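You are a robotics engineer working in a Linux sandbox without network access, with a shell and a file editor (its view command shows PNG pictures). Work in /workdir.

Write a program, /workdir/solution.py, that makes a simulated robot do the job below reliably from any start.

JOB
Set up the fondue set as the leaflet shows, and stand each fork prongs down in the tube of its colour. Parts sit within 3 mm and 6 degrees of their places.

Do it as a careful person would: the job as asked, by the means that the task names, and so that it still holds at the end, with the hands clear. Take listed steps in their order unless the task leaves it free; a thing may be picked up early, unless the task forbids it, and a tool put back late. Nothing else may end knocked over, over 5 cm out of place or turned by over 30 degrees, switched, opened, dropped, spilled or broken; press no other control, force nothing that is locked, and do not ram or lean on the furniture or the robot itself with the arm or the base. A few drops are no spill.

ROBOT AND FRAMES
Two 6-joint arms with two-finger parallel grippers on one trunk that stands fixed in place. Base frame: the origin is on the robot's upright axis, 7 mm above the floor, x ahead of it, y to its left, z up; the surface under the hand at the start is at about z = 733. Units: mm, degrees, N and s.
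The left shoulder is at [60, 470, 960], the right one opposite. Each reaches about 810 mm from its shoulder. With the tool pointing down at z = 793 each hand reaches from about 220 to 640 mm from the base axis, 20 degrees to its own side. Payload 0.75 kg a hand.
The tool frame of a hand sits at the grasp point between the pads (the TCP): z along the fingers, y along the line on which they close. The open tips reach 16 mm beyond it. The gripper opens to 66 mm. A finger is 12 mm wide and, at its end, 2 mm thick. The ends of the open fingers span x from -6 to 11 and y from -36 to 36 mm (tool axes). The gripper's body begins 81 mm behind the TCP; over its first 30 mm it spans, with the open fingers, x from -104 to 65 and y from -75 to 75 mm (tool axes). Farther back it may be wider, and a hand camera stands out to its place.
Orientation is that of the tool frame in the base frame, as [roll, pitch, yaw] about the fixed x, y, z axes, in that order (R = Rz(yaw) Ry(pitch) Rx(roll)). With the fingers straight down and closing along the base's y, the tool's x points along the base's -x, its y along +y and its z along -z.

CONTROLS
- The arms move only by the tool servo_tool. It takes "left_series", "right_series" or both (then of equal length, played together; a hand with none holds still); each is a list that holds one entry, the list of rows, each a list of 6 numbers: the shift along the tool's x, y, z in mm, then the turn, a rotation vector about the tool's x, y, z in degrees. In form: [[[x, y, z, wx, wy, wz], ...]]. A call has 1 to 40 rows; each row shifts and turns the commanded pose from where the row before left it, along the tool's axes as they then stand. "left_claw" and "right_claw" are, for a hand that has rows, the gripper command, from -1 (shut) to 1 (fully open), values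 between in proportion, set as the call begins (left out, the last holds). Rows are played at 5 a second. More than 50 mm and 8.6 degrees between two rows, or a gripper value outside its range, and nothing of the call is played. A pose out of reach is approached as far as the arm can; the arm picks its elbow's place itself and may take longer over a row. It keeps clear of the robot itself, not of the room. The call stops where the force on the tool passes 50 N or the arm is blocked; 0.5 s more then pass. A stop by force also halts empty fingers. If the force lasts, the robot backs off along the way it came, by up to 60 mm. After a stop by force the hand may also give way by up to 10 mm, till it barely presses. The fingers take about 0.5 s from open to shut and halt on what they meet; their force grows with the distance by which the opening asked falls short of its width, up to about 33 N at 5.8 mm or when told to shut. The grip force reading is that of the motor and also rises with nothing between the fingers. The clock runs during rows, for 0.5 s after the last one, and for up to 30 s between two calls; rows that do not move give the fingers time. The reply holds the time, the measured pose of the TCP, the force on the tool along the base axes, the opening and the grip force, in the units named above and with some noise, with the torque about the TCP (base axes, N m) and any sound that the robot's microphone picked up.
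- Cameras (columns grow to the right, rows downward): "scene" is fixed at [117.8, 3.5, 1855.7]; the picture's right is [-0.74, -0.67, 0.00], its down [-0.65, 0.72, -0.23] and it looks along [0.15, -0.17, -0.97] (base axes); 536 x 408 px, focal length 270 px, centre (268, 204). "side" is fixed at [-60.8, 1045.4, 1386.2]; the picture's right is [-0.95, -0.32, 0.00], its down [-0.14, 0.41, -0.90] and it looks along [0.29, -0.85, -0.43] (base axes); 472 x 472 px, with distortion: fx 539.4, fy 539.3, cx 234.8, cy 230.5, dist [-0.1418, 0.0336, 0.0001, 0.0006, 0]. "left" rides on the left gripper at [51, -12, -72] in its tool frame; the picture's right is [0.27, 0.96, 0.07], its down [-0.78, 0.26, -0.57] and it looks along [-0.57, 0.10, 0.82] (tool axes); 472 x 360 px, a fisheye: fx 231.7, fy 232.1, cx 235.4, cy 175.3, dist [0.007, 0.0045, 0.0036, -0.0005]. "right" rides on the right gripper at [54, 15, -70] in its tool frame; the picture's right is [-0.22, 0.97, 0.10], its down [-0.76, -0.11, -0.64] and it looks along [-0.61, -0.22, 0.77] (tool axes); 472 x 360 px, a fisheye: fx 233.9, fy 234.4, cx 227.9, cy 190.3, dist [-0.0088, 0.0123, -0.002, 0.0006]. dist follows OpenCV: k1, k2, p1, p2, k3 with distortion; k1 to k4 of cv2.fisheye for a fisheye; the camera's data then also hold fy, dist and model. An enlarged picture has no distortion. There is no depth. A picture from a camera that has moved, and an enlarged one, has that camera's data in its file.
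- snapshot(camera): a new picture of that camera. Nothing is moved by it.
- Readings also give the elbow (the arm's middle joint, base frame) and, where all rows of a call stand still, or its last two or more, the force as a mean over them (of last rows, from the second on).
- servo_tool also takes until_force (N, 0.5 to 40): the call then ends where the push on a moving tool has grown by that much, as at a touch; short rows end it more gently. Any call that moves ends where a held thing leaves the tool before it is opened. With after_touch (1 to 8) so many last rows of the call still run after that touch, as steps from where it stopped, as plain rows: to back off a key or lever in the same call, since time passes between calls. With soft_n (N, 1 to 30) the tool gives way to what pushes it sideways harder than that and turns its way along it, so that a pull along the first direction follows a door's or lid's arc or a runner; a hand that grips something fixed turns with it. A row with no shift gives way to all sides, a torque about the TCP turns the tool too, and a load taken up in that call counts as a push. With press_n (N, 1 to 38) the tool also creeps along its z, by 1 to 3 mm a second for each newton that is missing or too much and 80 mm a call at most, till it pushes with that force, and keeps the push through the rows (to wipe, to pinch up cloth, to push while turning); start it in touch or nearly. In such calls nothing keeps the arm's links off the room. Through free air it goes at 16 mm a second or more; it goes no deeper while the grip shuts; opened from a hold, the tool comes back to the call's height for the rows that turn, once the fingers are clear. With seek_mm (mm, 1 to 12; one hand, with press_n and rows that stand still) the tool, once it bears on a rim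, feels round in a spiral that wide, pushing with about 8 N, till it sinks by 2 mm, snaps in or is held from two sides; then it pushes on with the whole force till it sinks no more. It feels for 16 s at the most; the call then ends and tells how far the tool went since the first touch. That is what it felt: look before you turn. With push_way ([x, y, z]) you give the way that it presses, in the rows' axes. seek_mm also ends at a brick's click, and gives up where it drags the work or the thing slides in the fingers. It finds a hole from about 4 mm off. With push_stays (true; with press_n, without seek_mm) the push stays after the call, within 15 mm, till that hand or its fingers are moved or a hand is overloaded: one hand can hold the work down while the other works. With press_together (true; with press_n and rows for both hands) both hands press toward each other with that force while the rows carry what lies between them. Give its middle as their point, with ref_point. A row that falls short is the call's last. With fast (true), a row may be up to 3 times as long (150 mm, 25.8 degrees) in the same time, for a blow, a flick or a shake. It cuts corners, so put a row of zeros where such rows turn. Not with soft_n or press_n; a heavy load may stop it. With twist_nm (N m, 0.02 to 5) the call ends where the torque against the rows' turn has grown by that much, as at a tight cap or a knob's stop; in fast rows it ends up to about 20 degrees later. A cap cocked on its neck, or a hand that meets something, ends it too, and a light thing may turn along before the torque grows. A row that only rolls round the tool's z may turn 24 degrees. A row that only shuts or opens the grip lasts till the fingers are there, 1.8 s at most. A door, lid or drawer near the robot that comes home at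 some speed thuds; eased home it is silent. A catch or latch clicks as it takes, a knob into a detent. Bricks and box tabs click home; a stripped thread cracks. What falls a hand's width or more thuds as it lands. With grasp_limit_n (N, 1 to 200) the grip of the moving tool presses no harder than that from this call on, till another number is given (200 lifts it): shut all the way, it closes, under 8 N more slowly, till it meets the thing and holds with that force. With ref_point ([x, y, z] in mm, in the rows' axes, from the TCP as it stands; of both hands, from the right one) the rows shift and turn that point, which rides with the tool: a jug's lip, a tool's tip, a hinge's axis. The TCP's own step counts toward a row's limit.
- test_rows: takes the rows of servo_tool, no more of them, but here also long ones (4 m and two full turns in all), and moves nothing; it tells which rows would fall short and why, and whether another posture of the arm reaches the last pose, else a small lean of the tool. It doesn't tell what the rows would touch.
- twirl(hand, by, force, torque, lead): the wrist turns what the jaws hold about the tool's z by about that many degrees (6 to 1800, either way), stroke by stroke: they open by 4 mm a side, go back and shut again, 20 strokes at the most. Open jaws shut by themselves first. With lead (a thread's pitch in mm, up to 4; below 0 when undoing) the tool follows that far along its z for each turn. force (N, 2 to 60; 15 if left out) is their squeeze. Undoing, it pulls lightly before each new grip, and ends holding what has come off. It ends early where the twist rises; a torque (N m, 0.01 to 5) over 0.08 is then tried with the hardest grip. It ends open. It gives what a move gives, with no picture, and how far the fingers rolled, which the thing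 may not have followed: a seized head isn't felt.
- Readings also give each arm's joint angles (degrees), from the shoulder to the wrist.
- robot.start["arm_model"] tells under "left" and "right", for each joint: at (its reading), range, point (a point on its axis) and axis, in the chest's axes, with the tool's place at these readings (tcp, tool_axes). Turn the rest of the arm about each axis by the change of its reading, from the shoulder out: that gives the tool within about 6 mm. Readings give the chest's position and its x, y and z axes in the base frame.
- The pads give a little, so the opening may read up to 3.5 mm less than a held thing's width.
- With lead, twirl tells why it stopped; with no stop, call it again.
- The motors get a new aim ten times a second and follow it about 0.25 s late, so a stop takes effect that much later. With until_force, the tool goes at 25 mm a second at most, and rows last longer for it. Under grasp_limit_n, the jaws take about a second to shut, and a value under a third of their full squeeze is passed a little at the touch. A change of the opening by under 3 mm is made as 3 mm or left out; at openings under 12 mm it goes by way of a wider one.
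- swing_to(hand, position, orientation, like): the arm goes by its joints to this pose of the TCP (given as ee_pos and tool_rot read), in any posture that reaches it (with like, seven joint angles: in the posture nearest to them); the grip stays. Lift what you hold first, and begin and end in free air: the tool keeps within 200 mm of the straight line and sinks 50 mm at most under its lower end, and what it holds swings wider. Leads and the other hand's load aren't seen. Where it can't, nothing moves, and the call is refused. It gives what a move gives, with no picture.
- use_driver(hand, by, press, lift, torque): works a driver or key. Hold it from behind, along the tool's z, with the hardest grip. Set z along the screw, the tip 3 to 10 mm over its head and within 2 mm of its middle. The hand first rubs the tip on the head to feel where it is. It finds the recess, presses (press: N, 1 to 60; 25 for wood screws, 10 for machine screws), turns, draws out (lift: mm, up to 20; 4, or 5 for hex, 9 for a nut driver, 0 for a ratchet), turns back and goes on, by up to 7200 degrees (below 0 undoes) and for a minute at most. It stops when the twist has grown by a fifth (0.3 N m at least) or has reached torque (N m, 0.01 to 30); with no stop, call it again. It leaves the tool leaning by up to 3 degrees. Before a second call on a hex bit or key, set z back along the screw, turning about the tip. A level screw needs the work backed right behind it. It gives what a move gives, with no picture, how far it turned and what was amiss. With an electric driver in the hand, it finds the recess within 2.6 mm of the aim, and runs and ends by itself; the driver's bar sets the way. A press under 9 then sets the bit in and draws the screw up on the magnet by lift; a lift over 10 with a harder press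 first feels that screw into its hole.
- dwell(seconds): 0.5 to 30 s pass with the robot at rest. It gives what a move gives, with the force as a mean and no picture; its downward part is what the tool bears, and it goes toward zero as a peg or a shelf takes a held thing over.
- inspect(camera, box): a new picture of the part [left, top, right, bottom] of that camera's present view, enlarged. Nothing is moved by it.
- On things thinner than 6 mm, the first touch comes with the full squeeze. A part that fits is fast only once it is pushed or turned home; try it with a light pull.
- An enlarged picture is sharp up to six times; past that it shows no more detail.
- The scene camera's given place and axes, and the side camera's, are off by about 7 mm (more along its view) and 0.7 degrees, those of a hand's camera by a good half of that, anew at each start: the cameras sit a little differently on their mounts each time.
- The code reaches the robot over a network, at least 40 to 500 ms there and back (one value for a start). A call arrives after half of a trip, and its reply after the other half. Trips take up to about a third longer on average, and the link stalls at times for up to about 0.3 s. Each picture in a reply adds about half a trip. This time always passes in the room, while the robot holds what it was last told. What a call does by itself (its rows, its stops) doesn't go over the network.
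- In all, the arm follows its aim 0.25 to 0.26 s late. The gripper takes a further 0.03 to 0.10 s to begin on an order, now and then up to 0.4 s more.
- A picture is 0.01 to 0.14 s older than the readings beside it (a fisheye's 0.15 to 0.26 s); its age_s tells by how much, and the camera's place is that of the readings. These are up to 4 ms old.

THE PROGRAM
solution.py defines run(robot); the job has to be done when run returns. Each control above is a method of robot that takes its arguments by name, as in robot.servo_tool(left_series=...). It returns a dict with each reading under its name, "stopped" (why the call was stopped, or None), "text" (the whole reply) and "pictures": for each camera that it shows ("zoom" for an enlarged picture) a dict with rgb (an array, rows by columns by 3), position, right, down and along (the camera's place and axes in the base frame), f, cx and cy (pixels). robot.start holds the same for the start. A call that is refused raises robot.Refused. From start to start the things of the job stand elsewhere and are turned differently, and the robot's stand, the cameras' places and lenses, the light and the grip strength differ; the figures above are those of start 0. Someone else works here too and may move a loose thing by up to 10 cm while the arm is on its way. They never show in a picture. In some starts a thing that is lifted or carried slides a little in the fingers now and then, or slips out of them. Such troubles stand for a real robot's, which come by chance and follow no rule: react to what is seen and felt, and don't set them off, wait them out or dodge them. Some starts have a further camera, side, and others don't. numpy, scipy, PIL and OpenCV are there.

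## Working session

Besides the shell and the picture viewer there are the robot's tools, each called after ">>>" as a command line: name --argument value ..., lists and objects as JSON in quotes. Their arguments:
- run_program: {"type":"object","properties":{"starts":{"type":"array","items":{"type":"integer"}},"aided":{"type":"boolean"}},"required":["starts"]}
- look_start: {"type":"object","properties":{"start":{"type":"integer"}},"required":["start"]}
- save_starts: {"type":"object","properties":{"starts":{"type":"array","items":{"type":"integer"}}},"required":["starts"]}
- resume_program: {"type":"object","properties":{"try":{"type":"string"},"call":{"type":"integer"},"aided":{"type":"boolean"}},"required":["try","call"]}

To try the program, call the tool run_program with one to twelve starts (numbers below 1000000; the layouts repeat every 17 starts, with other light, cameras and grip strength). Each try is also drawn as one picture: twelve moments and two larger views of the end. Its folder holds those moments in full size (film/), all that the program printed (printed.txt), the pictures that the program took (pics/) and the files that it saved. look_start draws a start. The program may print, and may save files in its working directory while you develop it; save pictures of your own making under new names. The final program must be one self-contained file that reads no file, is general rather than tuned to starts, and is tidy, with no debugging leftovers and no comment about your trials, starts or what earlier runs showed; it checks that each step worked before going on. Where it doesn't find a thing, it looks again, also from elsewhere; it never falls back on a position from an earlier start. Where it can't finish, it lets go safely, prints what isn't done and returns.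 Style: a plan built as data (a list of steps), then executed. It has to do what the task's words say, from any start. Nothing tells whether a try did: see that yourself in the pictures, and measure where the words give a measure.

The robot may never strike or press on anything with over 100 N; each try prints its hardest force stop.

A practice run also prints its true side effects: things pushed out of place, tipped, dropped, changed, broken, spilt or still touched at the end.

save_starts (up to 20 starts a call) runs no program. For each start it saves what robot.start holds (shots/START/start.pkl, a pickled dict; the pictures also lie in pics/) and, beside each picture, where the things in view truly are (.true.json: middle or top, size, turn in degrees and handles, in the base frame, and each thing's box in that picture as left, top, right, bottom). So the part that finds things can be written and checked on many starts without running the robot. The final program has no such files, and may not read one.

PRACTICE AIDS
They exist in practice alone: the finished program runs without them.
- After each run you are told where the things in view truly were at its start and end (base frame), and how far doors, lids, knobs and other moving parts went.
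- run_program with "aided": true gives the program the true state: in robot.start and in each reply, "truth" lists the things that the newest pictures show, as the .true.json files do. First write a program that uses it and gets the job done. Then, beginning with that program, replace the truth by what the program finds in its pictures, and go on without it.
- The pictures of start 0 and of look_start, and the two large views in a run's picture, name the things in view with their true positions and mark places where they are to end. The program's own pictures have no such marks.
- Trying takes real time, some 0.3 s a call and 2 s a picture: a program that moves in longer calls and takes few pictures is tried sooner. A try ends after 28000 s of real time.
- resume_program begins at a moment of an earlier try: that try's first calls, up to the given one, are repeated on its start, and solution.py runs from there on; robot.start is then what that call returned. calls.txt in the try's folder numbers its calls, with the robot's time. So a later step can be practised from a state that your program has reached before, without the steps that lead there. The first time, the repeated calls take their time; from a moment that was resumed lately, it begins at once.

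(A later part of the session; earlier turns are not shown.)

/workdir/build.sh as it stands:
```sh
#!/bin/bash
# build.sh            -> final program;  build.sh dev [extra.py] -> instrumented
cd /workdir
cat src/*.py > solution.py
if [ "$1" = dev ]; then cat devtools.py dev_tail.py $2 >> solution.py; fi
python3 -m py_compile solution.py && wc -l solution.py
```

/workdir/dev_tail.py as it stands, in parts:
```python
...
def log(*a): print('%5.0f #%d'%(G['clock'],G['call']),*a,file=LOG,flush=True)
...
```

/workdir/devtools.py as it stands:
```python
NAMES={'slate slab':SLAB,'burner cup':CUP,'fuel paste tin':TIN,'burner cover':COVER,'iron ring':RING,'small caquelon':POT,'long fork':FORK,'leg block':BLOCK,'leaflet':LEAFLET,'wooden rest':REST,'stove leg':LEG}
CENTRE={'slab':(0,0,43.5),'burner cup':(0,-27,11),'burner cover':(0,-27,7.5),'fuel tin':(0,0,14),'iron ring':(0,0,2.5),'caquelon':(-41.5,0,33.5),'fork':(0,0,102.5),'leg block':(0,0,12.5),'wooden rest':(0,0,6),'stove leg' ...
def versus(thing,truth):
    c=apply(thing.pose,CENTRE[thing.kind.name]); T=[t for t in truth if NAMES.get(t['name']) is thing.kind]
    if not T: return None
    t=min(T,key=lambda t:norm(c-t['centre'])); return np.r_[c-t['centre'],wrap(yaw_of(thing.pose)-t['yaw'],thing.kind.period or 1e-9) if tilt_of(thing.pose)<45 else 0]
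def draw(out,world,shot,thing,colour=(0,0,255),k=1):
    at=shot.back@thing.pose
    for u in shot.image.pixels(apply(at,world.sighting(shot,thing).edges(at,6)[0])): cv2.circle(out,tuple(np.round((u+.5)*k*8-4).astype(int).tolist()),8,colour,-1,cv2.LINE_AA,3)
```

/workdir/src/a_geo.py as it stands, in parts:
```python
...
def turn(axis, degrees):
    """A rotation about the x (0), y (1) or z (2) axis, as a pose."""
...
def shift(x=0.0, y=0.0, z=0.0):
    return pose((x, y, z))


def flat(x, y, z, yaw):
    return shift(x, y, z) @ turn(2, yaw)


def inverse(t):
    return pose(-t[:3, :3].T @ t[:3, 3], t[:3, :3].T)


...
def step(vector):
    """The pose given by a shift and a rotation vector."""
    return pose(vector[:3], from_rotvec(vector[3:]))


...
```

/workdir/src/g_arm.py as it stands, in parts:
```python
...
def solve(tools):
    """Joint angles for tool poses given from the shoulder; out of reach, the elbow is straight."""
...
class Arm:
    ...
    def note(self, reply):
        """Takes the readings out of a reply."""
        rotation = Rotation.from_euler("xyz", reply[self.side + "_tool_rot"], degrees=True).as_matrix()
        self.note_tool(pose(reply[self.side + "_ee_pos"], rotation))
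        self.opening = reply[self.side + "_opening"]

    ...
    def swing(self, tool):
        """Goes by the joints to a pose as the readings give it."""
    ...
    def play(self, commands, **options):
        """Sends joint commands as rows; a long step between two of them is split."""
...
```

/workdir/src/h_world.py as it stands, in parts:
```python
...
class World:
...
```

```bash
cd /workdir && ls runs && cat runs/011_start4/log.txt | cut -c1-190 | tail -90; cat fric.py
```

```text
002_start0
003_start1
003_start13
004_start13
005_start0
006_start13
006_start4
007_start0
007_start1
007_start13
007_start2
007_start3
007_start4
007_start5
007_start6
008_start10
008_start7
008_start8
008_start9
009_start14
009_start15
009_start7
009_start9
010_start4
011_start4
    5 #12 find slab True [ 516.  -213.8  735.2]
    5 #12 find leaflet True [ 712.4 -278.7  737. ]
    5 #12 find caquelon True [ 515.5 -551.9  734.4]
    5 #12 find iron ring True [564.2 114.  746.4]
    5 #12 find wooden rest True [563.6 104.8 734.5]
    5 #12 find leg block True [ 278.7 -486.4  733.9]
    5 #12 find burner cover True [349.2   7.  734. ]
    5 #12 find burner cup True [ 308.5 -215.1  733.9]
    5 #12 find fuel tin True [ 303.8 -327.1  733.8]
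    5 #12 find red fork True [398.8  71.8 739.7]
    5 #12 find yellow fork True [305.   51.  739.6]
    5 #12 find green fork True [347.3  66.4 739.4]
    5 #12 find blue fork True [436.6 101.4 739.3]
   28 #13    travel left err [ 1.3 -1.6 -1.4] q [-49  52  60 -57  30 -48] open 66.0
   28 #14 mount 0.80 [ 2.5  0.4  1.  -0.2  0.1 -0.2]
   28 #15    pic 2 slab score 0.62 len 2933 d [-10.5  18.2   2.6  -2.1  -3.7   4.2] 
   28 #15    slab tilt 0.7 true [ 0.   0.  43.5] yaw 0 tilt 0 belief-true [-0.  0.  0.]
   34 #16    travel left err [ 0.1  3.3 -3.3] q [-65  46  52  19  47   2] open 66.0
   34 #17    pic 3 slab score 0.61 len 2814 d [-8.2  3.7  0.2  0.3  0.5  1.1] 
   34 #17    slab tilt 0.6 true [ 0.   0.  43.5] yaw 0 tilt 0 belief-true [-0.  0.  0.]
   39 #18    travel left err [-1.3 -0.8  2.1] q [-44  54  58 -63  33 115] open 66.0
   39 #19    pic 4 slab score 0.60 len 2223 d [ 1.2  0.3  1.1  0.1 -0.5 -0. ] 
   39 #19    slab tilt 0.6 true [ 0.   0.  43.5] yaw 0 tilt 0 belief-true [-0.  0. -0.]
   39 #19 calib left off [-1.5  0.3  0.2  3.1  0.   1.8] base [-2.7  1.6  1.   0.2  0.  -0. ] cam [ 2.8  0.8  1.1  0.1  0.  -0.2] sd [0.1 0.1 0.2 0.1 0.1 0.1]
   46 #20    travel left err [ 0.2  1.  -0.6] q [ 52 -17 104  -3  92  -1] open 66.0
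   51 #21    travel right err [ 0.5 -3.1  0.7] q [  0  16 113  50  55 -31] open 66.0
   51 #22 mount 0.75 [-1.7  2.3 -2.4 -0.1 -0.1  0.3]
   51 #23    pic 5 slab score 0.61 len 2811 d [-1.9 -9.5 -2.2 -3.7 -2.3  1. ] 
   51 #23    slab tilt 0.5 true [ 0.   0.  43.5] yaw 0 tilt 0 belief-true [-0. -0.  0.]
   56 #24    travel right err [-1.5 -0.4 -3.3] q [ 55  42  67 -38  93  45] open 66.0
   56 #25    pic 6 slab score 0.60 len 2438 d [ 0.6  0.6 -2.1  0.7 -0.1  0.2] 
   56 #25    slab tilt 0.3 true [ 0.   0.  43.5] yaw 0 tilt 0 belief-true [-0.  0.  0.]
   60 #26    travel right err [ 1.2  1.3 -0.8] q [ 52   8 129 -69  37 110] open 66.0
   60 #27    pic 7 slab score 0.58 len 2483 d [-0.2 -0.6 -0.5 -0.1  0.1  0.3] 
   60 #27    slab tilt 0.3 true [ 0.   0.  43.5] yaw 0 tilt 0 belief-true [-0.  0.  0.]
   60 #27 calib right off [-0.9 -0.2  0.1  3.2 -2.6 -5.3] base [-11.1   0.6  -0.7   0.3   0.4  -0. ] cam [-1.2  2.3 -2.4 -0.1 -0.4  0.3] sd [0.1 0.1 0.2 0.1 0.1 0.1]
   60 #27 MOVE burner cup right cost 1.0 grasp 5 final real 51
   65 #28    travel right err [1.4 1.6 2.8] q [48 36 89 -6 67 -5] open 25.9
   65 #29    pic 8 burner cup score 0.81 len 388 d [ 0.8 -0.4  0.4 -0.1 -0.1  0.1] 
   65 #29    burner cup tilt 0.0 true [  59.1 -172.6   10.5] yaw -98 tilt 0 belief-true [-1.   1.   0.4]
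   67 #30      straight  err [ 0.8 -1.   0.8] 0.4 res [ 0.2  0.4  0.  -0.2 -0.   0.2] open 25.9
   68 #31      straight  err [-1.2 -1.3 -3.8] 0.5 res [ 0.2 -0.1 -0.  -0.1  0.   0.2] open 25.9
   68 #32    pic 9 burner cup score 0.80 len 328 d [ 0.5 -0.1  0.1  0.2  0.1 -0. ] 
   68 #32    burner cup tilt 0.1 true [  59.1 -172.6   10.5] yaw -98 tilt 0 belief-true [-1.   1.   0.3]
   70 #33      straight  err [1.5 0.9 2.8] 0.1 res [ 0.2  0.   0.5  0.  -0.6  0.2] open 25.9
   71 #34      straight  err [0.6 0.6 0. ] 0.2 res [ 0.1 -0.   0.6  0.1 -0.4  0.1] open 25.9
   72 #35      straight  err [-0.7 -0.7  0.7] 0.2 res [ 0.1  0.3  0.1  0.3 -0.1 -0. ] open 25.9
   74 #36      straight  err [-0.6  0.6 -0.7] 0.4 res [ 0.1  0.3 -0.  -0.2  0.2  0.4] open 25.9
   75 #37    grip 0 -> 11.3 32.0
   78 #38      straight  err [-0.2 -1.4 -0.9] 0.7 res [ 0.3  0.   0.2 -0.1 -0.4  0.2] open 11.3
   78 #38    mass 0.02
   78 #39    pic 10 burner cup score 0.77 len 284 d [-0.6  0.   0.2  0.4  0.2  0.6] 
   78 #39    burner cup tilt 1.1 true [  60.1 -172.2   55.5] yaw -98 tilt 1 belief-true [-0.9  0.5 -0.1]
   83 #40    travel right err [-1.8  0.4  2.1] q [ 44  49  63 -14  70 -89] open 11.3
   84 #41      straight  err [0.6 1.3 0.1] 0.3 res [-0.   0.3 -0.2 -0.   0.3 -0.2] open 11.3
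   84 #42    pic 11 slab score 0.62 len 265 d [-0.8  0.   0.4  0.  -0.  -0. ] 
   84 #42    pic 11 burner cup score 0.77 len 291 d [ 0.  -0.  -0.   0.  -0.  -0.1] 
   84 #42    burner cup tilt 0.5 true [-52.7 -26.7  47.5] yaw -15 tilt 0 belief-true [-0.   0.2  0.3]
   86 #43      straight  err [ 0.3 -0.4  1.9] 0.4 res [ 0.   0.6 -0.4  0.1  0.4  0.1] open 11.3
   87 #44      straight  err [ 0.5 -0.2 -1.1] 0.3 res [ 0.1  0.3 -0.1 -0.   0.1  0.4] open 11.3
   87 #45    pic 12 slab score 0.64 len 266 d [-0.   0.2  0.2  0.  -0.1  0.1] 
   87 #45    pic 12 burner cup score 0.74 len 290 d [ 0.  -0.  -0.  -0.   0.1 -0. ] 
   87 #45    burner cup tilt 0.5 true [-51.4 -27.3  36.5] yaw -15 tilt 1 belief-true [-0.   1.2  0.2]
   88 #46      straight  err [-1.6 -0.6 -2.7] 0.6 res [ 0.  -0.1  0.1 -0.1 -0.3  0.3] open 11.3
   90 #47      straight  err [-0.9 -1.2 -3. ] 0.6 res [ 0.  -0.5  0.3 -0.1 -0.7  0.1] open 11.3
   91 #48      straight  err [ 0.5 -0.   0.8] 0.2 res [ 0.1 -0.4  0.3 -0.1 -0.7  0.4] open 11.3
   92 #49      straight  err [1.3 0.6 0.9] 0.5 res [ 0.1 -0.4  0.4 -0.1 -0.4  0.1] open 11.3
   94 #50      straight contact err [1.1 0.4 2.9] 0.8 res [ 0.1 -0.4  0.4 -0.1 -0.4  0.1] open 11.3
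   95 #51      straight contact err [0.9 0.9 4.2] 0.6 res [ 0.1 -0.4  0.4 -0.1 -0.4  0.1] open 11.3
   95 #51 TROUBLE the burner cup doesn't go into its place
   95 #51 Traceback (most recent call last):
  File "solution.py", line 1765, in run
    try: (experiment if 'experiment' in globals() else _run)(Spy(robot))
         ~~~~~~~~~~~~~~~~~~~~~~~~~~~~~~~~~~~~~~~~~~~~~~~~~~~^^^^^^^^^^^^
  File "solution.py", line 1693, in run
    worker.install(step)
    ~~~~~~~~~~~~~~^^^^^^
  File "solution.py", line 1661, in install
    self.put(move.arm, lambda: self.target_of(step) @ spin, step.depth, list(dict.fromkeys([world.slab, step.onto])))
    ~~~~~~~~^^^^^^^^^^^^^^^^^^^^^^^^^^^^^^^^^^^^^^^^^^^^^^^^^^^^^^^^^^^^^^^^^^^^^^^^^^^^^^^^^^^^^^^^^^^^^^^^^^^^^^^^^
  File "solution.py", line 1633, in put
    raise Trouble(f"the {thing.name} doesn't go into its place")
<run_path>.Trouble: the burner cup doesn't go into its place

   95 #51 END real 80
import pickle,sys,glob
exec(open('src/a_geo.py').read()); exec(open('exp_head.py').read().split('def run')[0])
from scipy.optimize import least_squares
np.set_printoptions(precision=2,suppress=True,linewidth=200)
def fine(r,side):
    q=joints(r,side); t=read(r,side); return ik(t,side) if ik(t,side) is not None else q
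def plot(series,w=520,h=230):
    im=np.full((h,w,3),255,'u1'); 
    for (x,y),c in zip(series,[(255,0,0),(0,150,0),(0,0,255),(200,0,200),(0,160,200),(120,120,0),(0,0,0),(120,120,120)]):
        P=np.c_[np.array(x)*(w-10)+5,h/2-np.array(y)*h/2].astype(int); cv2.polylines(im,[P],False,c,1,cv2.LINE_AA)
        for p in P: cv2.circle(im,tuple(p.tolist()),1,c,-1)
    cv2.line(im,(0,h//2),(w,h//2),(180,180,180)); cv2.rectangle(im,(0,0),(w-1,h-1),(0,0,0)); return im
if __name__=='__main__':
    D=pickle.load(open('runs/009_start7/log.pkl','rb')); L=D['log']; n=len(L)//4
    for k in(1,2):
      print('posture',L[k*n]['cmd']['right'])
      q0=fine(L[k*n+3]['r'],'right'); c0=L[k*n+3]['cmd']['right']
      for e in L[k*n:(k+1)*n]:
        q=fine(e['r'],'right'); print('%-5s'%e['tag'],'cmd',e['cmd']['right']-c0,'q',q-q0,'lag',e['cmd']['right']-q)
    print(np.array([joints(e['r'],'right')-fine(e['r'],'right') for e in L]).mean(0),np.array([joints(e['r'],'right')-fine(e['r'],'right') for e in L]).std(0))
```

View /workdir/start0/pics/000_side.png

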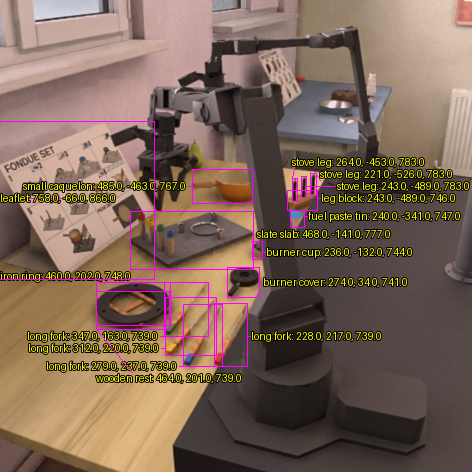

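```bash
cd /workdir && python3 fric.py 2>&1 | cut -c1-170 | head -90; cat exp2.py | head -60
```

```text
posture [ 9.54 18.1  94.72  2.17 34.15 -3.67]
far   cmd [ 4.9  4.9 -4.9 -4.9 -4.9 -4.9] q [ 4.59  3.05 -4.08 -4.96 -4.6  -3.84] lag [ 0.02 -0.24 -0.81  0.26 -0.32 -0.83]
rest  cmd [ 4.9  4.9 -4.9 -4.9 -4.9 -4.9] q [ 4.59  3.07 -4.1  -4.96 -4.59 -3.85] lag [ 0.03 -0.26 -0.78  0.26 -0.33 -0.83]
big   cmd [ 2.  2. -2. -2. -2. -2.] q [ 2.12  2.2  -2.09 -2.5  -2.06 -1.54] lag [-0.4  -2.29  0.1   0.7   0.05 -0.23]
big   cmd [0. 0. 0. 0. 0. 0.] q [0. 0. 0. 0. 0. 0.] lag [-0.29 -2.09  0.02  0.2  -0.01  0.22]
on    cmd [-0.06 -0.06  0.06  0.06  0.06  0.06] q [-0.28 -0.02  0.06  0.4   0.23 -0.17] lag [-0.07 -2.14  0.02 -0.14 -0.19  0.45]
on    cmd [-0.12 -0.12  0.12  0.12  0.12  0.12] q [-0.28 -0.04  0.02 -0.19  0.26  0.66] lag [-0.13 -2.17  0.12  0.51 -0.16 -0.31]
on    cmd [-0.18 -0.18  0.18  0.18  0.18  0.18] q [-0.28 -0.07  0.02 -0.2   0.29  0.66] lag [-0.19 -2.2   0.17  0.58 -0.12 -0.26]
on    cmd [-0.24 -0.24  0.24  0.24  0.24  0.24] q [-0.37 -0.08 -0.01  0.29  0.39  0.49] lag [-0.16 -2.25  0.26  0.15 -0.16 -0.03]
on    cmd [-0.3 -0.3  0.3  0.3  0.3  0.3] q [-0.4  -0.07  0.04  0.19  0.42  0.73] lag [-0.19 -2.32  0.28  0.31 -0.13 -0.21]
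on    cmd [-0.36 -0.36  0.36  0.36  0.36  0.36] q [-0.46 -0.17  0.28  0.34  0.27  0.63] lag [-0.19 -2.28  0.1   0.22  0.08 -0.05]
on    cmd [-0.42 -0.42  0.42  0.42  0.42  0.42] q [-0.47 -0.12  0.19  0.35  0.4   0.64] lag [-0.24 -2.39  0.24  0.27  0.   -0.  ]
on    cmd [-0.48 -0.48  0.48  0.48  0.48  0.48] q [-0.5  -0.43  0.72  0.5   0.28  0.58] lag [-0.27 -2.14 -0.22  0.18  0.19  0.12]
back  cmd [-0.41 -0.23  0.36  0.33  0.38  0.33] q [-0.53 -0.5   0.82  0.52  0.25  0.54] lag [-0.17 -1.82 -0.45  0.01  0.12  0.02]
back  cmd [-0.34  0.02  0.24  0.18  0.28  0.18] q [-0.53 -0.5   0.82  0.52  0.25  0.54] lag [-0.1  -1.57 -0.57 -0.14  0.02 -0.13]
back  cmd [-0.27  0.27  0.12  0.03  0.18  0.03] q [-0.5  -0.47  0.65 -0.04  0.34  0.64] lag [-0.06 -1.36 -0.52  0.28 -0.17 -0.39]
back  cmd [-0.2   0.52  0.   -0.12  0.08 -0.12] q [-0.53 -0.46  0.65  0.05  0.35  0.45] lag [ 0.04 -1.11 -0.63  0.03 -0.29 -0.35]
back  cmd [-0.13  0.77 -0.12 -0.27 -0.02 -0.27] q [-0.48 -0.45  0.65 -0.42  0.28  0.57] lag [ 0.06 -0.87 -0.76  0.35 -0.31 -0.62]
back  cmd [-0.06  1.02 -0.24 -0.42 -0.12 -0.42] q [-0.44 -0.46  0.49 -0.41  0.16  0.48] lag [ 0.09 -0.61 -0.72  0.19 -0.3  -0.68]
back  cmd [ 0.01  1.27 -0.36 -0.57 -0.22 -0.57] q [-0.37 -0.44  0.32 -0.69  0.15  0.39] lag [ 0.09 -0.38 -0.66  0.32 -0.38 -0.74]
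back  cmd [ 0.08  1.52 -0.48 -0.72 -0.32 -0.72] q [-0.22 -0.43  0.37 -0.77 -0.28  0.1 ] lag [ 0.01 -0.15 -0.84  0.25 -0.06 -0.59]
back  cmd [ 0.15  1.77 -0.6  -0.87 -0.42 -0.87] q [-0.21 -0.05  0.21 -0.48 -0.33 -0.67] lag [ 0.07 -0.27 -0.79 -0.19 -0.1   0.02]
back  cmd [ 0.22  2.02 -0.72 -1.02 -0.52 -1.02] q [-0.1   0.27 -0.17 -0.95 -0.12 -0.73] lag [ 0.03 -0.34 -0.54  0.13 -0.41 -0.07]
back  cmd [ 0.29  2.27 -0.84 -1.17 -0.62 -1.17] q [-0.08  0.42 -0.25 -0.98 -0.17 -0.86] lag [ 0.08 -0.24 -0.57  0.01 -0.47 -0.08]
back  cmd [ 0.36  2.52 -0.96 -1.32 -0.72 -1.32] q [-0.07  0.73 -0.43 -0.9  -0.1  -1.  ] lag [ 0.14 -0.3  -0.52 -0.22 -0.64 -0.1 ]
back  cmd [ 0.43  2.77 -1.08 -1.47 -0.82 -1.47] q [-0.01  0.84 -0.54 -0.95 -0.59 -1.14] lag [ 0.15 -0.17 -0.53 -0.32 -0.25 -0.11]
back  cmd [ 0.5   3.02 -1.2  -1.62 -0.92 -1.62] q [ 0.22  1.13 -0.58 -1.56 -0.58 -1.08] lag [-0.01 -0.2  -0.6   0.14 -0.35 -0.32]
big   cmd [ 2.5   5.02 -3.2  -3.62 -2.92 -3.62] q [ 2.12  2.98 -2.15 -3.57 -2.66 -2.83] lag [ 0.09 -0.05 -1.03  0.15 -0.27 -0.57]
rest  cmd [ 2.5   5.02 -3.2  -3.62 -2.92 -3.62] q [ 2.14  3.01 -2.21 -3.68 -2.64 -2.81] lag [ 0.07 -0.08 -0.97  0.26 -0.3  -0.59]
posture [  0.54  21.46  79.85  30.04  64.46 -68.93]
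far   cmd [-4.9 -4.9 -4.9 -4.9 -4.9  4.9] q [-4.61 -4.67 -4.44 -4.63 -4.58  4.84] lag [-0.1  -0.52 -0.43  0.24 -0.13 -0.12]
rest  cmd [-4.9 -4.9 -4.9 -4.9 -4.9  4.9] q [-4.63 -4.7  -4.38 -4.52 -4.64  4.76] lag [-0.08 -0.49 -0.49  0.13 -0.08 -0.04]
big   cmd [-2. -2. -2. -2. -2.  2.] q [-2.   -1.96 -2.07 -1.83 -2.3   1.96] lag [ 0.19 -0.33  0.1   0.33  0.48 -0.14]
big   cmd [0. 0. 0. 0. 0. 0.] q [0. 0. 0. 0. 0. 0.] lag [ 0.19 -0.29  0.04  0.51  0.19 -0.18]
on    cmd [ 0.1  0.1  0.1  0.1  0.1 -0.1] q [ 0.13  0.06  0.29  0.21 -0.03 -0.07] lag [ 0.16 -0.25 -0.15  0.4   0.31 -0.22]
on    cmd [ 0.2  0.2  0.2  0.2  0.2 -0.2] q [ 0.19  0.13  0.48  0.22  0.06 -0.3 ] lag [ 0.2  -0.22 -0.24  0.49  0.33 -0.08]
on    cmd [ 0.3  0.3  0.3  0.3  0.3 -0.3] q [ 0.39  0.12  0.5   0.22  0.05 -0.31] lag [ 0.11 -0.11 -0.16  0.59  0.44 -0.17]
on    cmd [ 0.4  0.4  0.4  0.4  0.4 -0.4] q [ 0.45  0.46  0.45  0.42  0.36 -0.28] lag [ 0.14 -0.35 -0.02  0.49  0.23 -0.3 ]
on    cmd [ 0.5  0.5  0.5  0.5  0.5 -0.5] q [ 0.59  0.44  0.43  0.4   0.43 -0.31] lag [ 0.1  -0.23  0.1   0.61  0.26 -0.37]
on    cmd [ 0.6  0.6  0.6  0.6  0.6 -0.6] q [ 0.7   0.59  0.54  0.65  0.68 -0.36] lag [ 0.09 -0.29  0.09  0.45  0.11 -0.42]
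on    cmd [ 0.7  0.7  0.7  0.7  0.7 -0.7] q [ 0.73  0.61  0.84  0.77  0.65 -0.63] lag [ 0.16 -0.2  -0.1   0.44  0.23 -0.25]
on    cmd [ 0.8  0.8  0.8  0.8  0.8 -0.8] q [ 0.72  0.82  0.76  0.97  1.13 -0.78] lag [ 0.27 -0.31  0.08  0.34 -0.15 -0.2 ]
back  cmd [ 0.73  0.55  0.68  0.65  0.7  -0.65] q [ 0.73  0.92  0.91  0.99  1.09 -0.79] lag [ 0.19 -0.66 -0.19  0.17 -0.2  -0.04]
back  cmd [ 0.66  0.3   0.56  0.5   0.6  -0.5 ] q [ 0.73  0.98  0.8   0.77  1.23 -0.72] lag [ 0.12 -0.97 -0.2   0.23 -0.45  0.04]
back  cmd [ 0.59  0.05  0.44  0.35  0.5  -0.35] q [ 0.73  0.95  0.85  0.79  1.16 -0.65] lag [ 0.05 -1.19 -0.38  0.07 -0.47  0.12]
back  cmd [ 0.52 -0.2   0.32  0.2   0.4  -0.2 ] q [ 0.74  0.94  0.79  0.63  0.73 -0.56] lag [-0.03 -1.43 -0.44  0.07 -0.14  0.18]
back  cmd [ 0.45 -0.45  0.2   0.05  0.3  -0.05] q [ 0.75  0.91  0.82  0.43  0.58 -0.25] lag [-0.11 -1.65 -0.58  0.13 -0.09  0.02]
back  cmd [ 0.38 -0.7   0.08 -0.1   0.2   0.1 ] q [0.67 0.91 0.32 0.14 0.72 0.15] lag [-0.09 -1.91 -0.2   0.27 -0.33 -0.24]
back  cmd [ 0.31 -0.95 -0.04 -0.25  0.1   0.25] q [ 0.67  0.89  0.38 -0.    0.48  0.3 ] lag [-0.16 -2.13 -0.38  0.26 -0.19 -0.23]
back  cmd [ 0.24 -1.2  -0.16 -0.4   0.    0.4 ] q [ 0.51  0.86  0.42 -0.03  0.39  0.25] lag [-0.08 -2.36 -0.55  0.14 -0.21 -0.03]
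back  cmd [ 0.17 -1.45 -0.28 -0.55 -0.1   0.55] q [ 0.52  0.76  0.35 -0.36  0.3   0.52] lag [-0.16 -2.51 -0.59  0.32 -0.21 -0.15]
back  cmd [ 0.1 -1.7 -0.4 -0.7 -0.2  0.7] q [ 0.36  0.58  0.25 -0.43  0.3   0.53] lag [-0.07 -2.57 -0.62  0.23 -0.31 -0.01]
back  cmd [ 0.03 -1.95 -0.52 -0.85 -0.3   0.85] q [ 0.32  0.41  0.11 -0.4   0.28  0.5 ] lag [-0.1  -2.66 -0.6   0.06 -0.4   0.17]
back  cmd [-0.04 -2.2  -0.64 -1.   -0.4   1.  ] q [ 0.34 -0.12  0.04 -0.68 -0.23  0.72] lag [-0.19 -2.37 -0.65  0.19  0.02  0.1 ]
back  cmd [-0.11 -2.45 -0.76 -1.15 -0.5   1.15] q [ 0.25 -0.21 -0.07 -0.78 -0.31  0.95] lag [-0.17 -2.53 -0.65  0.14 -0.    0.02]
back  cmd [-0.18 -2.7  -0.88 -1.3  -0.6   1.3 ] q [ 0.21 -0.45 -0.18 -1.09 -0.36  1.23] lag [-0.2  -2.55 -0.67  0.29 -0.05 -0.11]
big   cmd [-2.18 -4.7  -2.88 -3.3  -2.6   3.3 ] q [-1.65 -2.6  -1.77 -2.87 -2.31  2.95] lag [-0.34 -2.4  -1.08  0.08 -0.1   0.17]
rest  cmd [-2.18 -4.7  -2.88 -3.3  -2.6   3.3 ] q [-1.66 -2.61 -1.78 -2.91 -2.39  2.97] lag [-0.33 -2.38 -1.07  0.12 -0.03  0.15]
[-0.    0.05 -0.06 -0.01  0.05 -0.05] [0.04 0.04 0.05 0.05 0.05 0.06]
def tiles(robot, sc):
    eye=campose(sc); h,w=sc['rgb'].shape[:2]
    grid=np.array([[x,y,735] for x in range(130,821,30) for y in range(-740,601,30)],float)
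    d=apply(inverse(eye),grid); u=d[:,:2]/d[:,2:]*sc['f']+[sc['cx'],sc['cy']]
    u=u[((u>0)&(u<[w,h])).all(1)]
    size=np.array([w,h])*max(1/5.5,sc['f']/np.median(d[:,2]))
    lo,hi=u.min(0),u.max(0); n=np.ceil((hi-lo-0.06*size)/(0.94*size)).astype(int); out=[]
    for x in np.linspace(lo[0],hi[0]-size[0],n[0]):
        for y in np.linspace(lo[1],hi[1]-size[1],n[1]):
            c=np.array([x,y])
            if ((u>c+.03*size)&(u<c+.97*size)).all(1).any(): out.append(robot.inspect(camera='scene',box=[*c.tolist(),*(c+size).tolist()])['pictures']['zoom'])
    return out
def run(robot):
    st=robot.start; log=[]; rng=np.random.default_rng(int(st['left_ee_pos'][0]*10)); cmd={}
    for side,s in(('left',1),('right',-1)):
        t=flat(230,s*680,1080,s*50)@turn(1,180); swing(robot,side,t); cmd[side]=ik(t,side)
    T=tiles(robot,st['pictures']['scene'])
    def go(goal,tag,rest=0):
        rows={}; n=max(int(np.abs(goal[s]-cmd[s]).max()/1.5)+1 for s in goal)
        for s in goal:
            P=[fk(cmd[s]+(goal[s]-cmd[s])*k/n,s) for k in range(n+1)]
            rows[s+'_series']=[[unstep(inverse(a)@b).tolist() for a,b in zip(P,P[1:])]+[[0]*6]*rest]; cmd[s]=goal[s].copy()
        for i in range(0,n+rest,40): r=robot.servo_tool(**{k:[v[0][i:i+40]] for k,v in rows.items()})
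        log.append(dict(tag=tag,cmd={s:cmd[s].copy() for s in cmd},r={k:v for k,v in r.items() if k not in('pictures','text')}))
    for k in range(4):
        base={}
        for side,s in(('left',1),('right',-1)):
            while 1:
                t=shift(*shoulder(side))@turn(2,-s*rng.uniform(-10,15))@shift(rng.uniform(280,560),0,rng.uniform(-30,30))@turn(2,rng.uniform(-50,50))@turn(1,180-rng.uniform(0,45))
                q=ik(t,side)
                if q is not None and q[4]>25 and q[2]>35 and np.abs(q-cmd[side]).max()<110: break
            base[side]=q
        go(base,'far'); go(base,'rest')
        d={s:rng.choice([-1,1],6) for s in base}
        go({s:cmd[s]+2.9*d[s] for s in base},'big'); go({s:cmd[s]+2*d[s] for s in base},'big')
        for i in range(8): go({s:cmd[s]+[.03,.06,.1,.2][k]*d[s] for s in base},'on')
        for i in range(14): go({s:cmd[s]-np.array([.07,.25,.12,.15,.1,.15])*d[s] for s in base},'back')
        go({s:cmd[s]-2*d[s] for s in base},'big'); go(cmd,'rest',5)
    pickle.dump(dict(start=dict(st),tiles=T,log=log),open('log.pkl','wb'))
    print(len(T),T[0]['f'])
```

```bash
cd /workdir && cat > x_modes.py <<'EOF'
def experiment(robot):
    world=World(robot); arm=world.arms[0]; np.set_printoptions(precision=2)
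    for name,opt in(('plain',{}),('soft',dict(soft_n=30)),('fast',dict(fast=True)),('until',dict(until_force=40)),('twist',dict(twist_nm=5))):
        arm.swing(flat(470,-300,1000,10)@turn(1,170)); arm.swing(flat(470,-300,960,10)@turn(1,170))
        arm.play([arm.command+[1,1,1,1,1,1]]); log(name,'lag',arm.command-arm.joints)
        for k in range(10):
            q=arm.joints; t=G['clock']
            try: arm.play([arm.command+[.05,.05,.05,.05,.05,.05]],**opt)
            except Exception as e: log('ERR',e); break
            log('   dq',arm.joints-q,'lag',arm.command-arm.joints,'dt %.1f'%(G['clock']-t))
        for k in range(4):
            q=arm.joints; t=G['clock']
            try: arm.play([arm.command+.3*n for n in (1,2,3)],**opt)
            except Exception as e: log('ERR',e); break
            log('   DQ',arm.joints-q,'lag',arm.command-arm.joints,'dt %.1f'%(G['clock']-t))
        log(G['reply']['text'][:150].replace('\n',' | '))
EOF
./build.sh dev x_modes.py
```

```text
1784 solution.py
```

>>> run_program --starts '[4]'

```text
start 4: the program ran to its end; ended at 79 s after 85 calls; force stops 0; side effects: none; picture: runs/012_start4/film.png
truly, at the start (base frame, mm): slate slab middle [515.0, -206.0, 775.0], turned -113.0 degrees; burner cup middle [333.0, -193.0, 742.0], turned 149.0 degrees; fuel paste tin middle [317.0, -329.0, 745.0], turned 64.0 degrees; burner cover middle [349.0, -19.0, 739.0], turned -15.0 degrees; stove leg middle [300.0, -448.0, 781.0], turned -49.0 degrees; stove leg middle [292.0, -489.0, 781.0], turned -78.0 degrees; stove leg middle [285.0, -531.0, 781.0], turned -134.0 degrees; iron ring middle [561.0, 109.0, 746.0], turned 67.0 degrees; small caquelon middle [488.0, -586.0, 765.0], turned 29.0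 degrees; long fork middle [483.0, 188.0, 737.0], turned -111.0 degrees; long fork middle [442.0, 163.0, 737.0], turned -110.0 degrees; long fork middle [382.0, 157.0, 737.0], turned -104.0 degrees; long fork middle [331.0, 144.0, 737.0], turned -100.0 degrees; leg block middle [292.0, -489.0, 744.0], turned -100.0 degrees; wooden rest middle [562.0, 105.0, 737.0], turned -124.0 degrees; leaflet middle [805.0, -291.0, 864.0], turned -102.0 degrees
truly, at the end (base frame, mm): slate slab middle [515.0, -206.0, 775.0], turned -113.0 degrees; burner cup middle [333.0, -193.0, 742.0], turned 149.0 degrees; fuel paste tin middle [317.0, -329.0, 745.0], turned 64.0 degrees; burner cover middle [349.0, -19.0, 739.0], turned -15.0 degrees; stove leg middle [300.0, -448.0, 781.0], turned -49.0 degrees; stove leg middle [292.0, -489.0, 781.0], turned -78.0 degrees; stove leg middle [285.0, -531.0, 781.0], turned -134.0 degrees; iron ring middle [561.0, 109.0, 746.0], turned 67.0 degrees; small caquelon middle [488.0, -586.0, 765.0], turned 29.0 degrees; long fork middle [483.0, 188.0, 737.0], turned -111.0 degrees; long fork middle [442.0, 163.0, 737.0], turned -110.0 degrees; long fork middle [382.0, 157.0, 737.0], turned -104.0 degrees; long fork middle [331.0, 144.0, 737.0], turned -100.0 degrees; leg block middle [292.0, -489.0, 744.0], turned -100.0 degrees; wooden rest middle [562.0, 105.0, 737.0], turned -124.0 degrees; leaflet middle [805.0, -291.0, 864.0], turned -102.0 degrees
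```

```bash
cd /workdir && cat runs/012_start4/log.txt | cut -c1-150
```

```text
    3 #3 plain lag [ 0.17 -0.29  0.32  0.36  0.13  0.28]
    4 #4    dq [ 0.18  0.1   0.16 -0.01  0.15  0.09] lag [ 0.03 -0.35  0.21  0.42  0.03  0.24] dt 0.8
    4 #5    dq [0.02 0.01 0.08 0.14 0.18 0.36] lag [ 0.06 -0.31  0.18  0.32 -0.1  -0.07] dt 0.8
    5 #6    dq [ 0.01 -0.02  0.02 -0.   -0.01  0.01] lag [ 0.11 -0.24  0.21  0.38 -0.05 -0.03] dt 0.8
    6 #7    dq [ 0.14 -0.05  0.07  0.08 -0.04  0.2 ] lag [ 0.02 -0.15  0.19  0.35  0.04 -0.18] dt 0.8
    7 #8    dq [ 0.02  0.26 -0.08  0.21  0.19  0.04] lag [ 0.05 -0.36  0.33  0.19 -0.09 -0.17] dt 0.8
    8 #9    dq [-0.01  0.02  0.02  0.03  0.05 -0.02] lag [ 0.11 -0.33  0.35  0.21 -0.09 -0.1 ] dt 0.8
    8 #10    dq [ 0.09 -0.03  0.41 -0.02 -0.06  0.01] lag [ 0.07 -0.24 -0.01  0.28  0.02 -0.06] dt 0.8
    9 #11    dq [ 0.04 -0.03  0.2   0.   -0.17 -0.06] lag [ 0.08 -0.17 -0.16  0.32  0.24  0.05] dt 0.8
   10 #12    dq [-0.03  0.44 -0.06  0.29  0.58 -0.04] lag [ 0.16 -0.56 -0.05  0.08 -0.29  0.14] dt 0.8
   11 #13    dq [ 0.08 -0.    0.03 -0.01 -0.02  0.08] lag [ 0.13 -0.5  -0.03  0.14 -0.22  0.11] dt 0.8
   12 #14    DQ [0.65 0.67 0.34 0.88 0.93 0.82] lag [ 0.38 -0.27  0.53  0.16 -0.25  0.19] dt 1.2
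   13 #15    DQ [0.98 0.74 1.23 1.05 0.55 0.89] lag [ 0.3  -0.11  0.2   0.02  0.1   0.2 ] dt 1.2
   14 #16    DQ [0.77 0.82 1.01 0.86 0.85 0.44] lag [ 0.42 -0.03  0.09  0.06  0.15  0.65] dt 1.2
   16 #17    DQ [1.04 1.05 1.01 1.03 0.68 1.02] lag [ 0.28 -0.18 -0.02 -0.07  0.37  0.54] dt 1.2
   16 #17 clock: 15.6 | left_ee_pos: [346.4, 76.3, 1009.7] | left_tool_rot: [179.4, -0.4, 179.9] | left_wrist_force: [5.3, -6.9, 4.0] | left_moment: [
   18 #20 soft lag [ 0.2  -0.45  0.37  0.22  0.07  0.17]
   19 #21    dq [0.04 0.08 0.18 0.08 0.03 0.02] lag [ 0.2  -0.48  0.24  0.19  0.09  0.2 ] dt 0.8
   20 #22    dq [ 0.01 -0.02  0.02 -0.   -0.01  0.01] lag [ 0.25 -0.42  0.26  0.24  0.15  0.24] dt 0.8
   21 #23    dq [0.05 0.26 0.02 0.23 0.18 0.06] lag [ 0.24 -0.63  0.29  0.06  0.03  0.23] dt 0.8
   22 #24    dq [ 0.01 -0.    0.14  0.03 -0.04  0.  ] lag [ 0.28 -0.58  0.2   0.09  0.12  0.28] dt 0.8
   22 #25    dq [ 0.07 -0.03  0.06 -0.01 -0.03  0.08] lag [ 0.26 -0.5   0.19  0.14  0.2   0.25] dt 0.7
   23 #26    dq [0.15 0.13 0.   0.05 0.07 0.04] lag [ 0.15 -0.57  0.24  0.14  0.18  0.26] dt 0.9
   24 #27    dq [ 0.06 -0.02  0.2   0.02 -0.09  0.06] lag [ 0.14 -0.51  0.09  0.17  0.32  0.25] dt 0.8
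   25 #28    dq [0.04 0.11 0.05 0.01 0.25 0.04] lag [ 0.15 -0.57  0.09  0.22  0.12  0.26] dt 0.7
   26 #29    dq [ 0.04  0.01 -0.01 -0.    0.    0.04] lag [ 0.16 -0.53  0.14  0.27  0.16  0.26] dt 0.9
   26 #30    dq [0.17 0.19 0.02 0.18 0.47 0.2 ] lag [ 0.04 -0.67  0.18  0.14 -0.25  0.12] dt 1.0
   28 #31    DQ [0.77 0.69 0.79 0.8  0.28 1.06] lag [ 0.17 -0.46  0.28  0.24  0.37 -0.05] dt 1.1
   29 #32    DQ [0.79 0.93 0.93 1.05 0.97 0.59] lag [ 0.28 -0.49  0.26  0.09  0.3   0.26] dt 1.2
   30 #33    DQ [1.02 0.86 0.77 0.61 0.92 1.07] lag [ 0.17 -0.46  0.39  0.38  0.28  0.08] dt 1.2
   31 #34    DQ [0.71 0.84 1.03 1.22 0.81 0.61] lag [ 0.36 -0.4   0.26  0.06  0.37  0.37] dt 1.2
   31 #34 clock: 31.2 | left_ee_pos: [346.4, 76.3, 1009.7] | left_tool_rot: [179.4, -0.4, 179.9] | left_wrist_force: [4.8, -7.2, 4.8] | left_moment: [
   34 #37 fast lag [ 0.05 -0.04 -0.13  0.3   0.34 -0.01]
   35 #38    dq [ 0.04  0.1   0.04 -0.05  0.08  0.07] lag [ 0.06 -0.09 -0.11  0.4   0.31 -0.03] dt 0.8
   36 #39    dq [ 0.01  0.26 -0.01  0.3   0.4  -0.01] lag [ 0.1  -0.3  -0.05  0.16 -0.04  0.03] dt 0.7
   36 #40    dq [0. 0. 0. 0. 0. 0.] lag [ 0.15 -0.25 -0.    0.21  0.01  0.08] dt 0.9
   37 #41    dq [ 0.12  0.01 -0.03  0.01  0.02 -0.08] lag [ 0.08 -0.21  0.08  0.25  0.04  0.21] dt 0.8
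   38 #42    dq [0.01 0.26 0.07 0.27 0.23 0.01] lag [ 0.12 -0.42  0.06  0.03 -0.14  0.26] dt 0.8
   39 #43    dq [ 0.01  0.06 -0.07  0.03  0.11 -0.01] lag [ 0.17 -0.42  0.18  0.05 -0.2   0.31] dt 0.8
   40 #44    dq [ 0.14 -0.01  0.08 -0.01 -0.07  0.05] lag [ 0.07 -0.36  0.15  0.11 -0.08  0.32] dt 0.8
   40 #45    dq [ 0.01 -0.04  0.12 -0.03 -0.18  0.03] lag [ 0.11 -0.27  0.08  0.19  0.15  0.34] dt 0.8
   41 #46    dq [ 0.16  0.2  -0.11 -0.01  0.11  0.66] lag [ 0.   -0.42  0.23  0.25  0.09 -0.27] dt 0.8
   42 #47    dq [ 0.16 -0.03  0.11  0.01  0.01  0.16] lag [-0.11 -0.35  0.17  0.28  0.12 -0.38] dt 0.8
   43 #48    DQ [0.67 0.79 0.72 0.99 1.03 0.4 ] lag [ 0.12 -0.24  0.35  0.2  -0.01  0.11] dt 1.2
   44 #49    DQ [0.84 1.28 0.66 1.04 0.89 0.85] lag [ 0.17 -0.62  0.59  0.05 -0.    0.16] dt 1.2
   46 #50    DQ [0.99 0.53 1.17 0.79 0.69 1.08] lag [ 0.09 -0.24  0.32  0.16  0.21 -0.02] dt 1.1
   47 #51    DQ [0.91 0.92 0.71 0.91 1.14 0.64] lag [ 0.08 -0.26  0.5   0.15 -0.03  0.24] dt 1.2
   47 #51 clock: 46.7 | left_ee_pos: [346.4, 76.3, 1009.7] | left_tool_rot: [179.4, -0.4, 179.9] | left_wrist_force: [6.3, -7.6, 4.4] | left_moment: [
   50 #54 until lag [ 0.28 -0.07  0.34  0.2  -0.28  0.27]
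   50 #55    dq [ 0.14  0.04  0.3  -0.03 -0.02  0.06] lag [ 0.19 -0.07  0.09  0.28 -0.2   0.26] dt 0.9
   51 #56    dq [ 0.12 -0.    0.2   0.02 -0.1   0.01] lag [ 0.13 -0.01 -0.05  0.31 -0.06  0.3 ] dt 0.8
   52 #57    dq [ 0.14  0.16  0.2   0.13 -0.18  0.2 ] lag [ 0.03 -0.12 -0.2   0.23  0.18  0.15] dt 0.8
   53 #58    dq [-0.02  0.17 -0.08  0.11  0.29  0.04] lag [ 0.1  -0.24 -0.07  0.17 -0.07  0.16] dt 0.8
   54 #59    dq [ 0.05 -0.02  0.16  0.03 -0.05 -0.06] lag [ 0.1  -0.18 -0.18  0.19  0.03  0.27] dt 0.8
   54 #60    dq [ 0.    0.02  0.03 -0.   -0.05  0.  ] lag [ 0.15 -0.15 -0.16  0.24  0.13  0.31] dt 0.8
   55 #61    dq [-0.02  0.35  0.03  0.25  0.17  0.19] lag [ 0.22 -0.45 -0.15  0.04  0.01  0.18] dt 0.8
   56 #62    dq [ 0.02  0.01  0.05 -0.   -0.06  0.02] lag [ 0.25 -0.41 -0.14  0.09  0.11  0.21] dt 0.8
   57 #63    dq [ 0.   -0.01  0.01  0.1  -0.03  0.06] lag [ 0.3  -0.35 -0.11  0.05  0.19  0.2 ] dt 0.8
   58 #64    dq [ 0.19 -0.03 -0.01 -0.02  0.36  0.1 ] lag [ 0.16 -0.27 -0.04  0.12 -0.12  0.15] dt 0.8
   59 #65    DQ [0.9  1.01 0.51 0.9  0.93 1.17] lag [ 0.16 -0.38  0.35  0.12 -0.15 -0.11] dt 1.3
   60 #66    DQ [1.02 0.81 0.9  0.58 0.74 0.7 ] lag [ 0.04 -0.29  0.35  0.43  0.01  0.09] dt 1.4
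   62 #67    DQ [0.8  0.93 1.04 1.07 0.54 1.08] lag [ 0.14 -0.32  0.21  0.26  0.37 -0.1 ] dt 1.3
   63 #68    DQ [0.81 0.92 0.92 1.13 0.86 0.65] lag [ 0.23 -0.35  0.19  0.03  0.41  0.16] dt 1.2
   63 #68 clock: 62.8 | left_ee_pos: [346.4, 76.3, 1009.6] | left_tool_rot: [179.4, -0.4, 179.9] | left_wrist_force: [5.0, -6.9, 4.4] | left_moment: [
   66 #71 twist lag [ 0.27 -0.11  0.19  0.25  0.1   0.33]
   66 #72    dq [ 0.19  0.05  0.27 -0.05  0.01  0.22] lag [ 0.13 -0.1  -0.03  0.35  0.15  0.16] dt 0.8
   67 #73    dq [ 0.11  0.26 -0.02  0.22  0.22  0.12] lag [ 0.07 -0.31  0.04  0.18 -0.02  0.09] dt 0.8
   68 #74    dq [ 0.01 -0.01  0.03 -0.   -0.02  0.01] lag [ 0.11 -0.25  0.05  0.23  0.06  0.13] dt 0.9
   69 #75    dq [ 0.14  0.04  0.02  0.04  0.04 -0.07] lag [ 0.02 -0.24  0.09  0.24  0.07  0.25] dt 0.7
   70 #76    dq [-0.02 -0.03  0.27  0.06 -0.05 -0.04] lag [ 0.09 -0.17 -0.13  0.24  0.16  0.34] dt 0.8
   70 #77    dq [ 0.    0.17 -0.01  0.16  0.53  0.34] lag [ 0.14 -0.28 -0.08  0.12 -0.31  0.05] dt 1.0
   71 #78    dq [ 0.01  0.05 -0.07 -0.    0.02  0.01] lag [ 0.18 -0.28  0.04  0.17 -0.28  0.09] dt 0.7
   72 #79    dq [ 0.06 -0.02  0.14  0.08 -0.24 -0.07] lag [ 0.16 -0.2  -0.05  0.15  0.01  0.21] dt 0.8
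   73 #80    dq [ 0.01  0.03 -0.02 -0.   -0.01  0.01] lag [ 0.21 -0.18  0.02  0.2   0.07  0.25] dt 0.8
   74 #81    dq [ 0.17  0.37  0.   -0.01  0.04  0.18] lag [ 0.09 -0.5   0.07  0.25  0.07  0.12] dt 1.0
   75 #82    DQ [0.86 0.95 0.26 0.8  1.29 1.16] lag [ 0.13 -0.55  0.71  0.35 -0.32 -0.14] dt 1.2
   76 #83    DQ [0.84 0.63 1.4  1.03 0.4  0.85] lag [ 0.19 -0.27  0.22  0.22  0.19 -0.09] dt 1.3
   78 #84    DQ [0.77 0.84 0.99 0.97 0.81 0.39] lag [ 0.32 -0.22  0.12  0.15  0.27  0.42] dt 1.2
   79 #85    DQ [0.94 0.99 0.92 0.99 0.73 0.92] lag [ 0.28 -0.31  0.1   0.06  0.44  0.39] dt 1.2
   79 #85 clock: 78.7 | left_ee_pos: [346.4, 76.3, 1009.6] | left_tool_rot: [179.4, -0.4, 179.9] | left_wrist_force: [5.4, -6.7, 2.9] | left_moment: [
   79 #85 END real 37
```

```bash
cd /workdir && cat > x_modes.py <<'EOF'
def experiment(robot):
    world=World(robot); arm=world.arms[0]; np.set_printoptions(precision=2); D={}
    for name,row in(('roll',[0,0,0,0,0,.06]),('x',[.15,0,0,0,0,0]),('pitch',[0,0,0,0,.06,0]),('y',[0,.15,0,0,0,0]),('z',[0,0,.15,0,0,0])):
        T=flat(470,-300,960,10)@turn(1,170); arm.swing(shift(z=40)@T); arm.swing(T); D[name]=[]
        r=robot.servo_tool(right_series=[[(40*np.array(row)).tolist()]*2]); T=T@step(40*np.array(row))@step(40*np.array(row))
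        for k in range(45):
            r=robot.servo_tool(right_series=[[row]]); T=T@step(np.array(row,float)); arm.note(r)
            D[name].append((T,r['right_ee_pos'],r['right_tool_rot'],r['right_joint angles'],arm.joints,solve(inverse(arm.shoulder)@T)))
    pickle.dump(D,open('d.pkl','wb'))
EOF
./build.sh dev x_modes.py
```

```text
1777 solution.py
```

>>> run_program --starts '[4]'

```text
start 4: the program ran to its end; ended at 194 s after 240 calls; force stops 0; side effects: none; picture: runs/013_start4/film.png
truly, at the start (base frame, mm): slate slab middle [515.0, -206.0, 775.0], turned -113.0 degrees; burner cup middle [333.0, -193.0, 742.0], turned 149.0 degrees; fuel paste tin middle [317.0, -329.0, 745.0], turned 64.0 degrees; burner cover middle [349.0, -19.0, 739.0], turned -15.0 degrees; stove leg middle [300.0, -448.0, 781.0], turned -49.0 degrees; stove leg middle [292.0, -489.0, 781.0], turned -78.0 degrees; stove leg middle [285.0, -531.0, 781.0], turned -134.0 degrees; iron ring middle [561.0, 109.0, 746.0], turned 67.0 degrees; small caquelon middle [488.0, -586.0, 765.0], turned 29.0 degrees; long fork middle [483.0, 188.0, 737.0], turned -111.0 degrees; long fork middle [442.0, 163.0, 737.0], turned -110.0 degrees; long fork middle [382.0, 157.0, 737.0], turned -104.0 degrees; long fork middle [331.0, 144.0, 737.0], turned -100.0 degrees; leg block middle [292.0, -489.0, 744.0], turned -100.0 degrees; wooden rest middle [562.0, 105.0, 737.0], turned -124.0 degrees; leaflet middle [805.0, -291.0, 864.0], turned -102.0 degrees
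truly, at the end (base frame, mm): slate slab middle [515.0, -206.0, 775.0], turned -113.0 degrees; burner cup middle [333.0, -193.0, 742.0], turned 149.0 degrees; fuel paste tin middle [317.0, -329.0, 745.0], turned 64.0 degrees; burner cover middle [349.0, -19.0, 739.0], turned -15.0 degrees; stove leg middle [300.0, -448.0, 781.0], turned -49.0 degrees; stove leg middle [292.0, -489.0, 781.0], turned -78.0 degrees; stove leg middle [285.0, -531.0, 781.0], turned -134.0 degrees; iron ring middle [561.0, 109.0, 746.0], turned 67.0 degrees; small caquelon middle [488.0, -586.0, 765.0], turned 29.0 degrees; long fork middle [483.0, 188.0, 737.0], turned -111.0 degrees; long fork middle [442.0, 163.0, 737.0], turned -110.0 degrees; long fork middle [382.0, 157.0, 737.0], turned -104.0 degrees; long fork middle [331.0, 144.0, 737.0], turned -100.0 degrees; leg block middle [292.0, -489.0, 744.0], turned -100.0 degrees; wooden rest middle [562.0, 105.0, 737.0], turned -124.0 degrees; leaflet middle [805.0, -291.0, 864.0], turned -102.0 degrees
```

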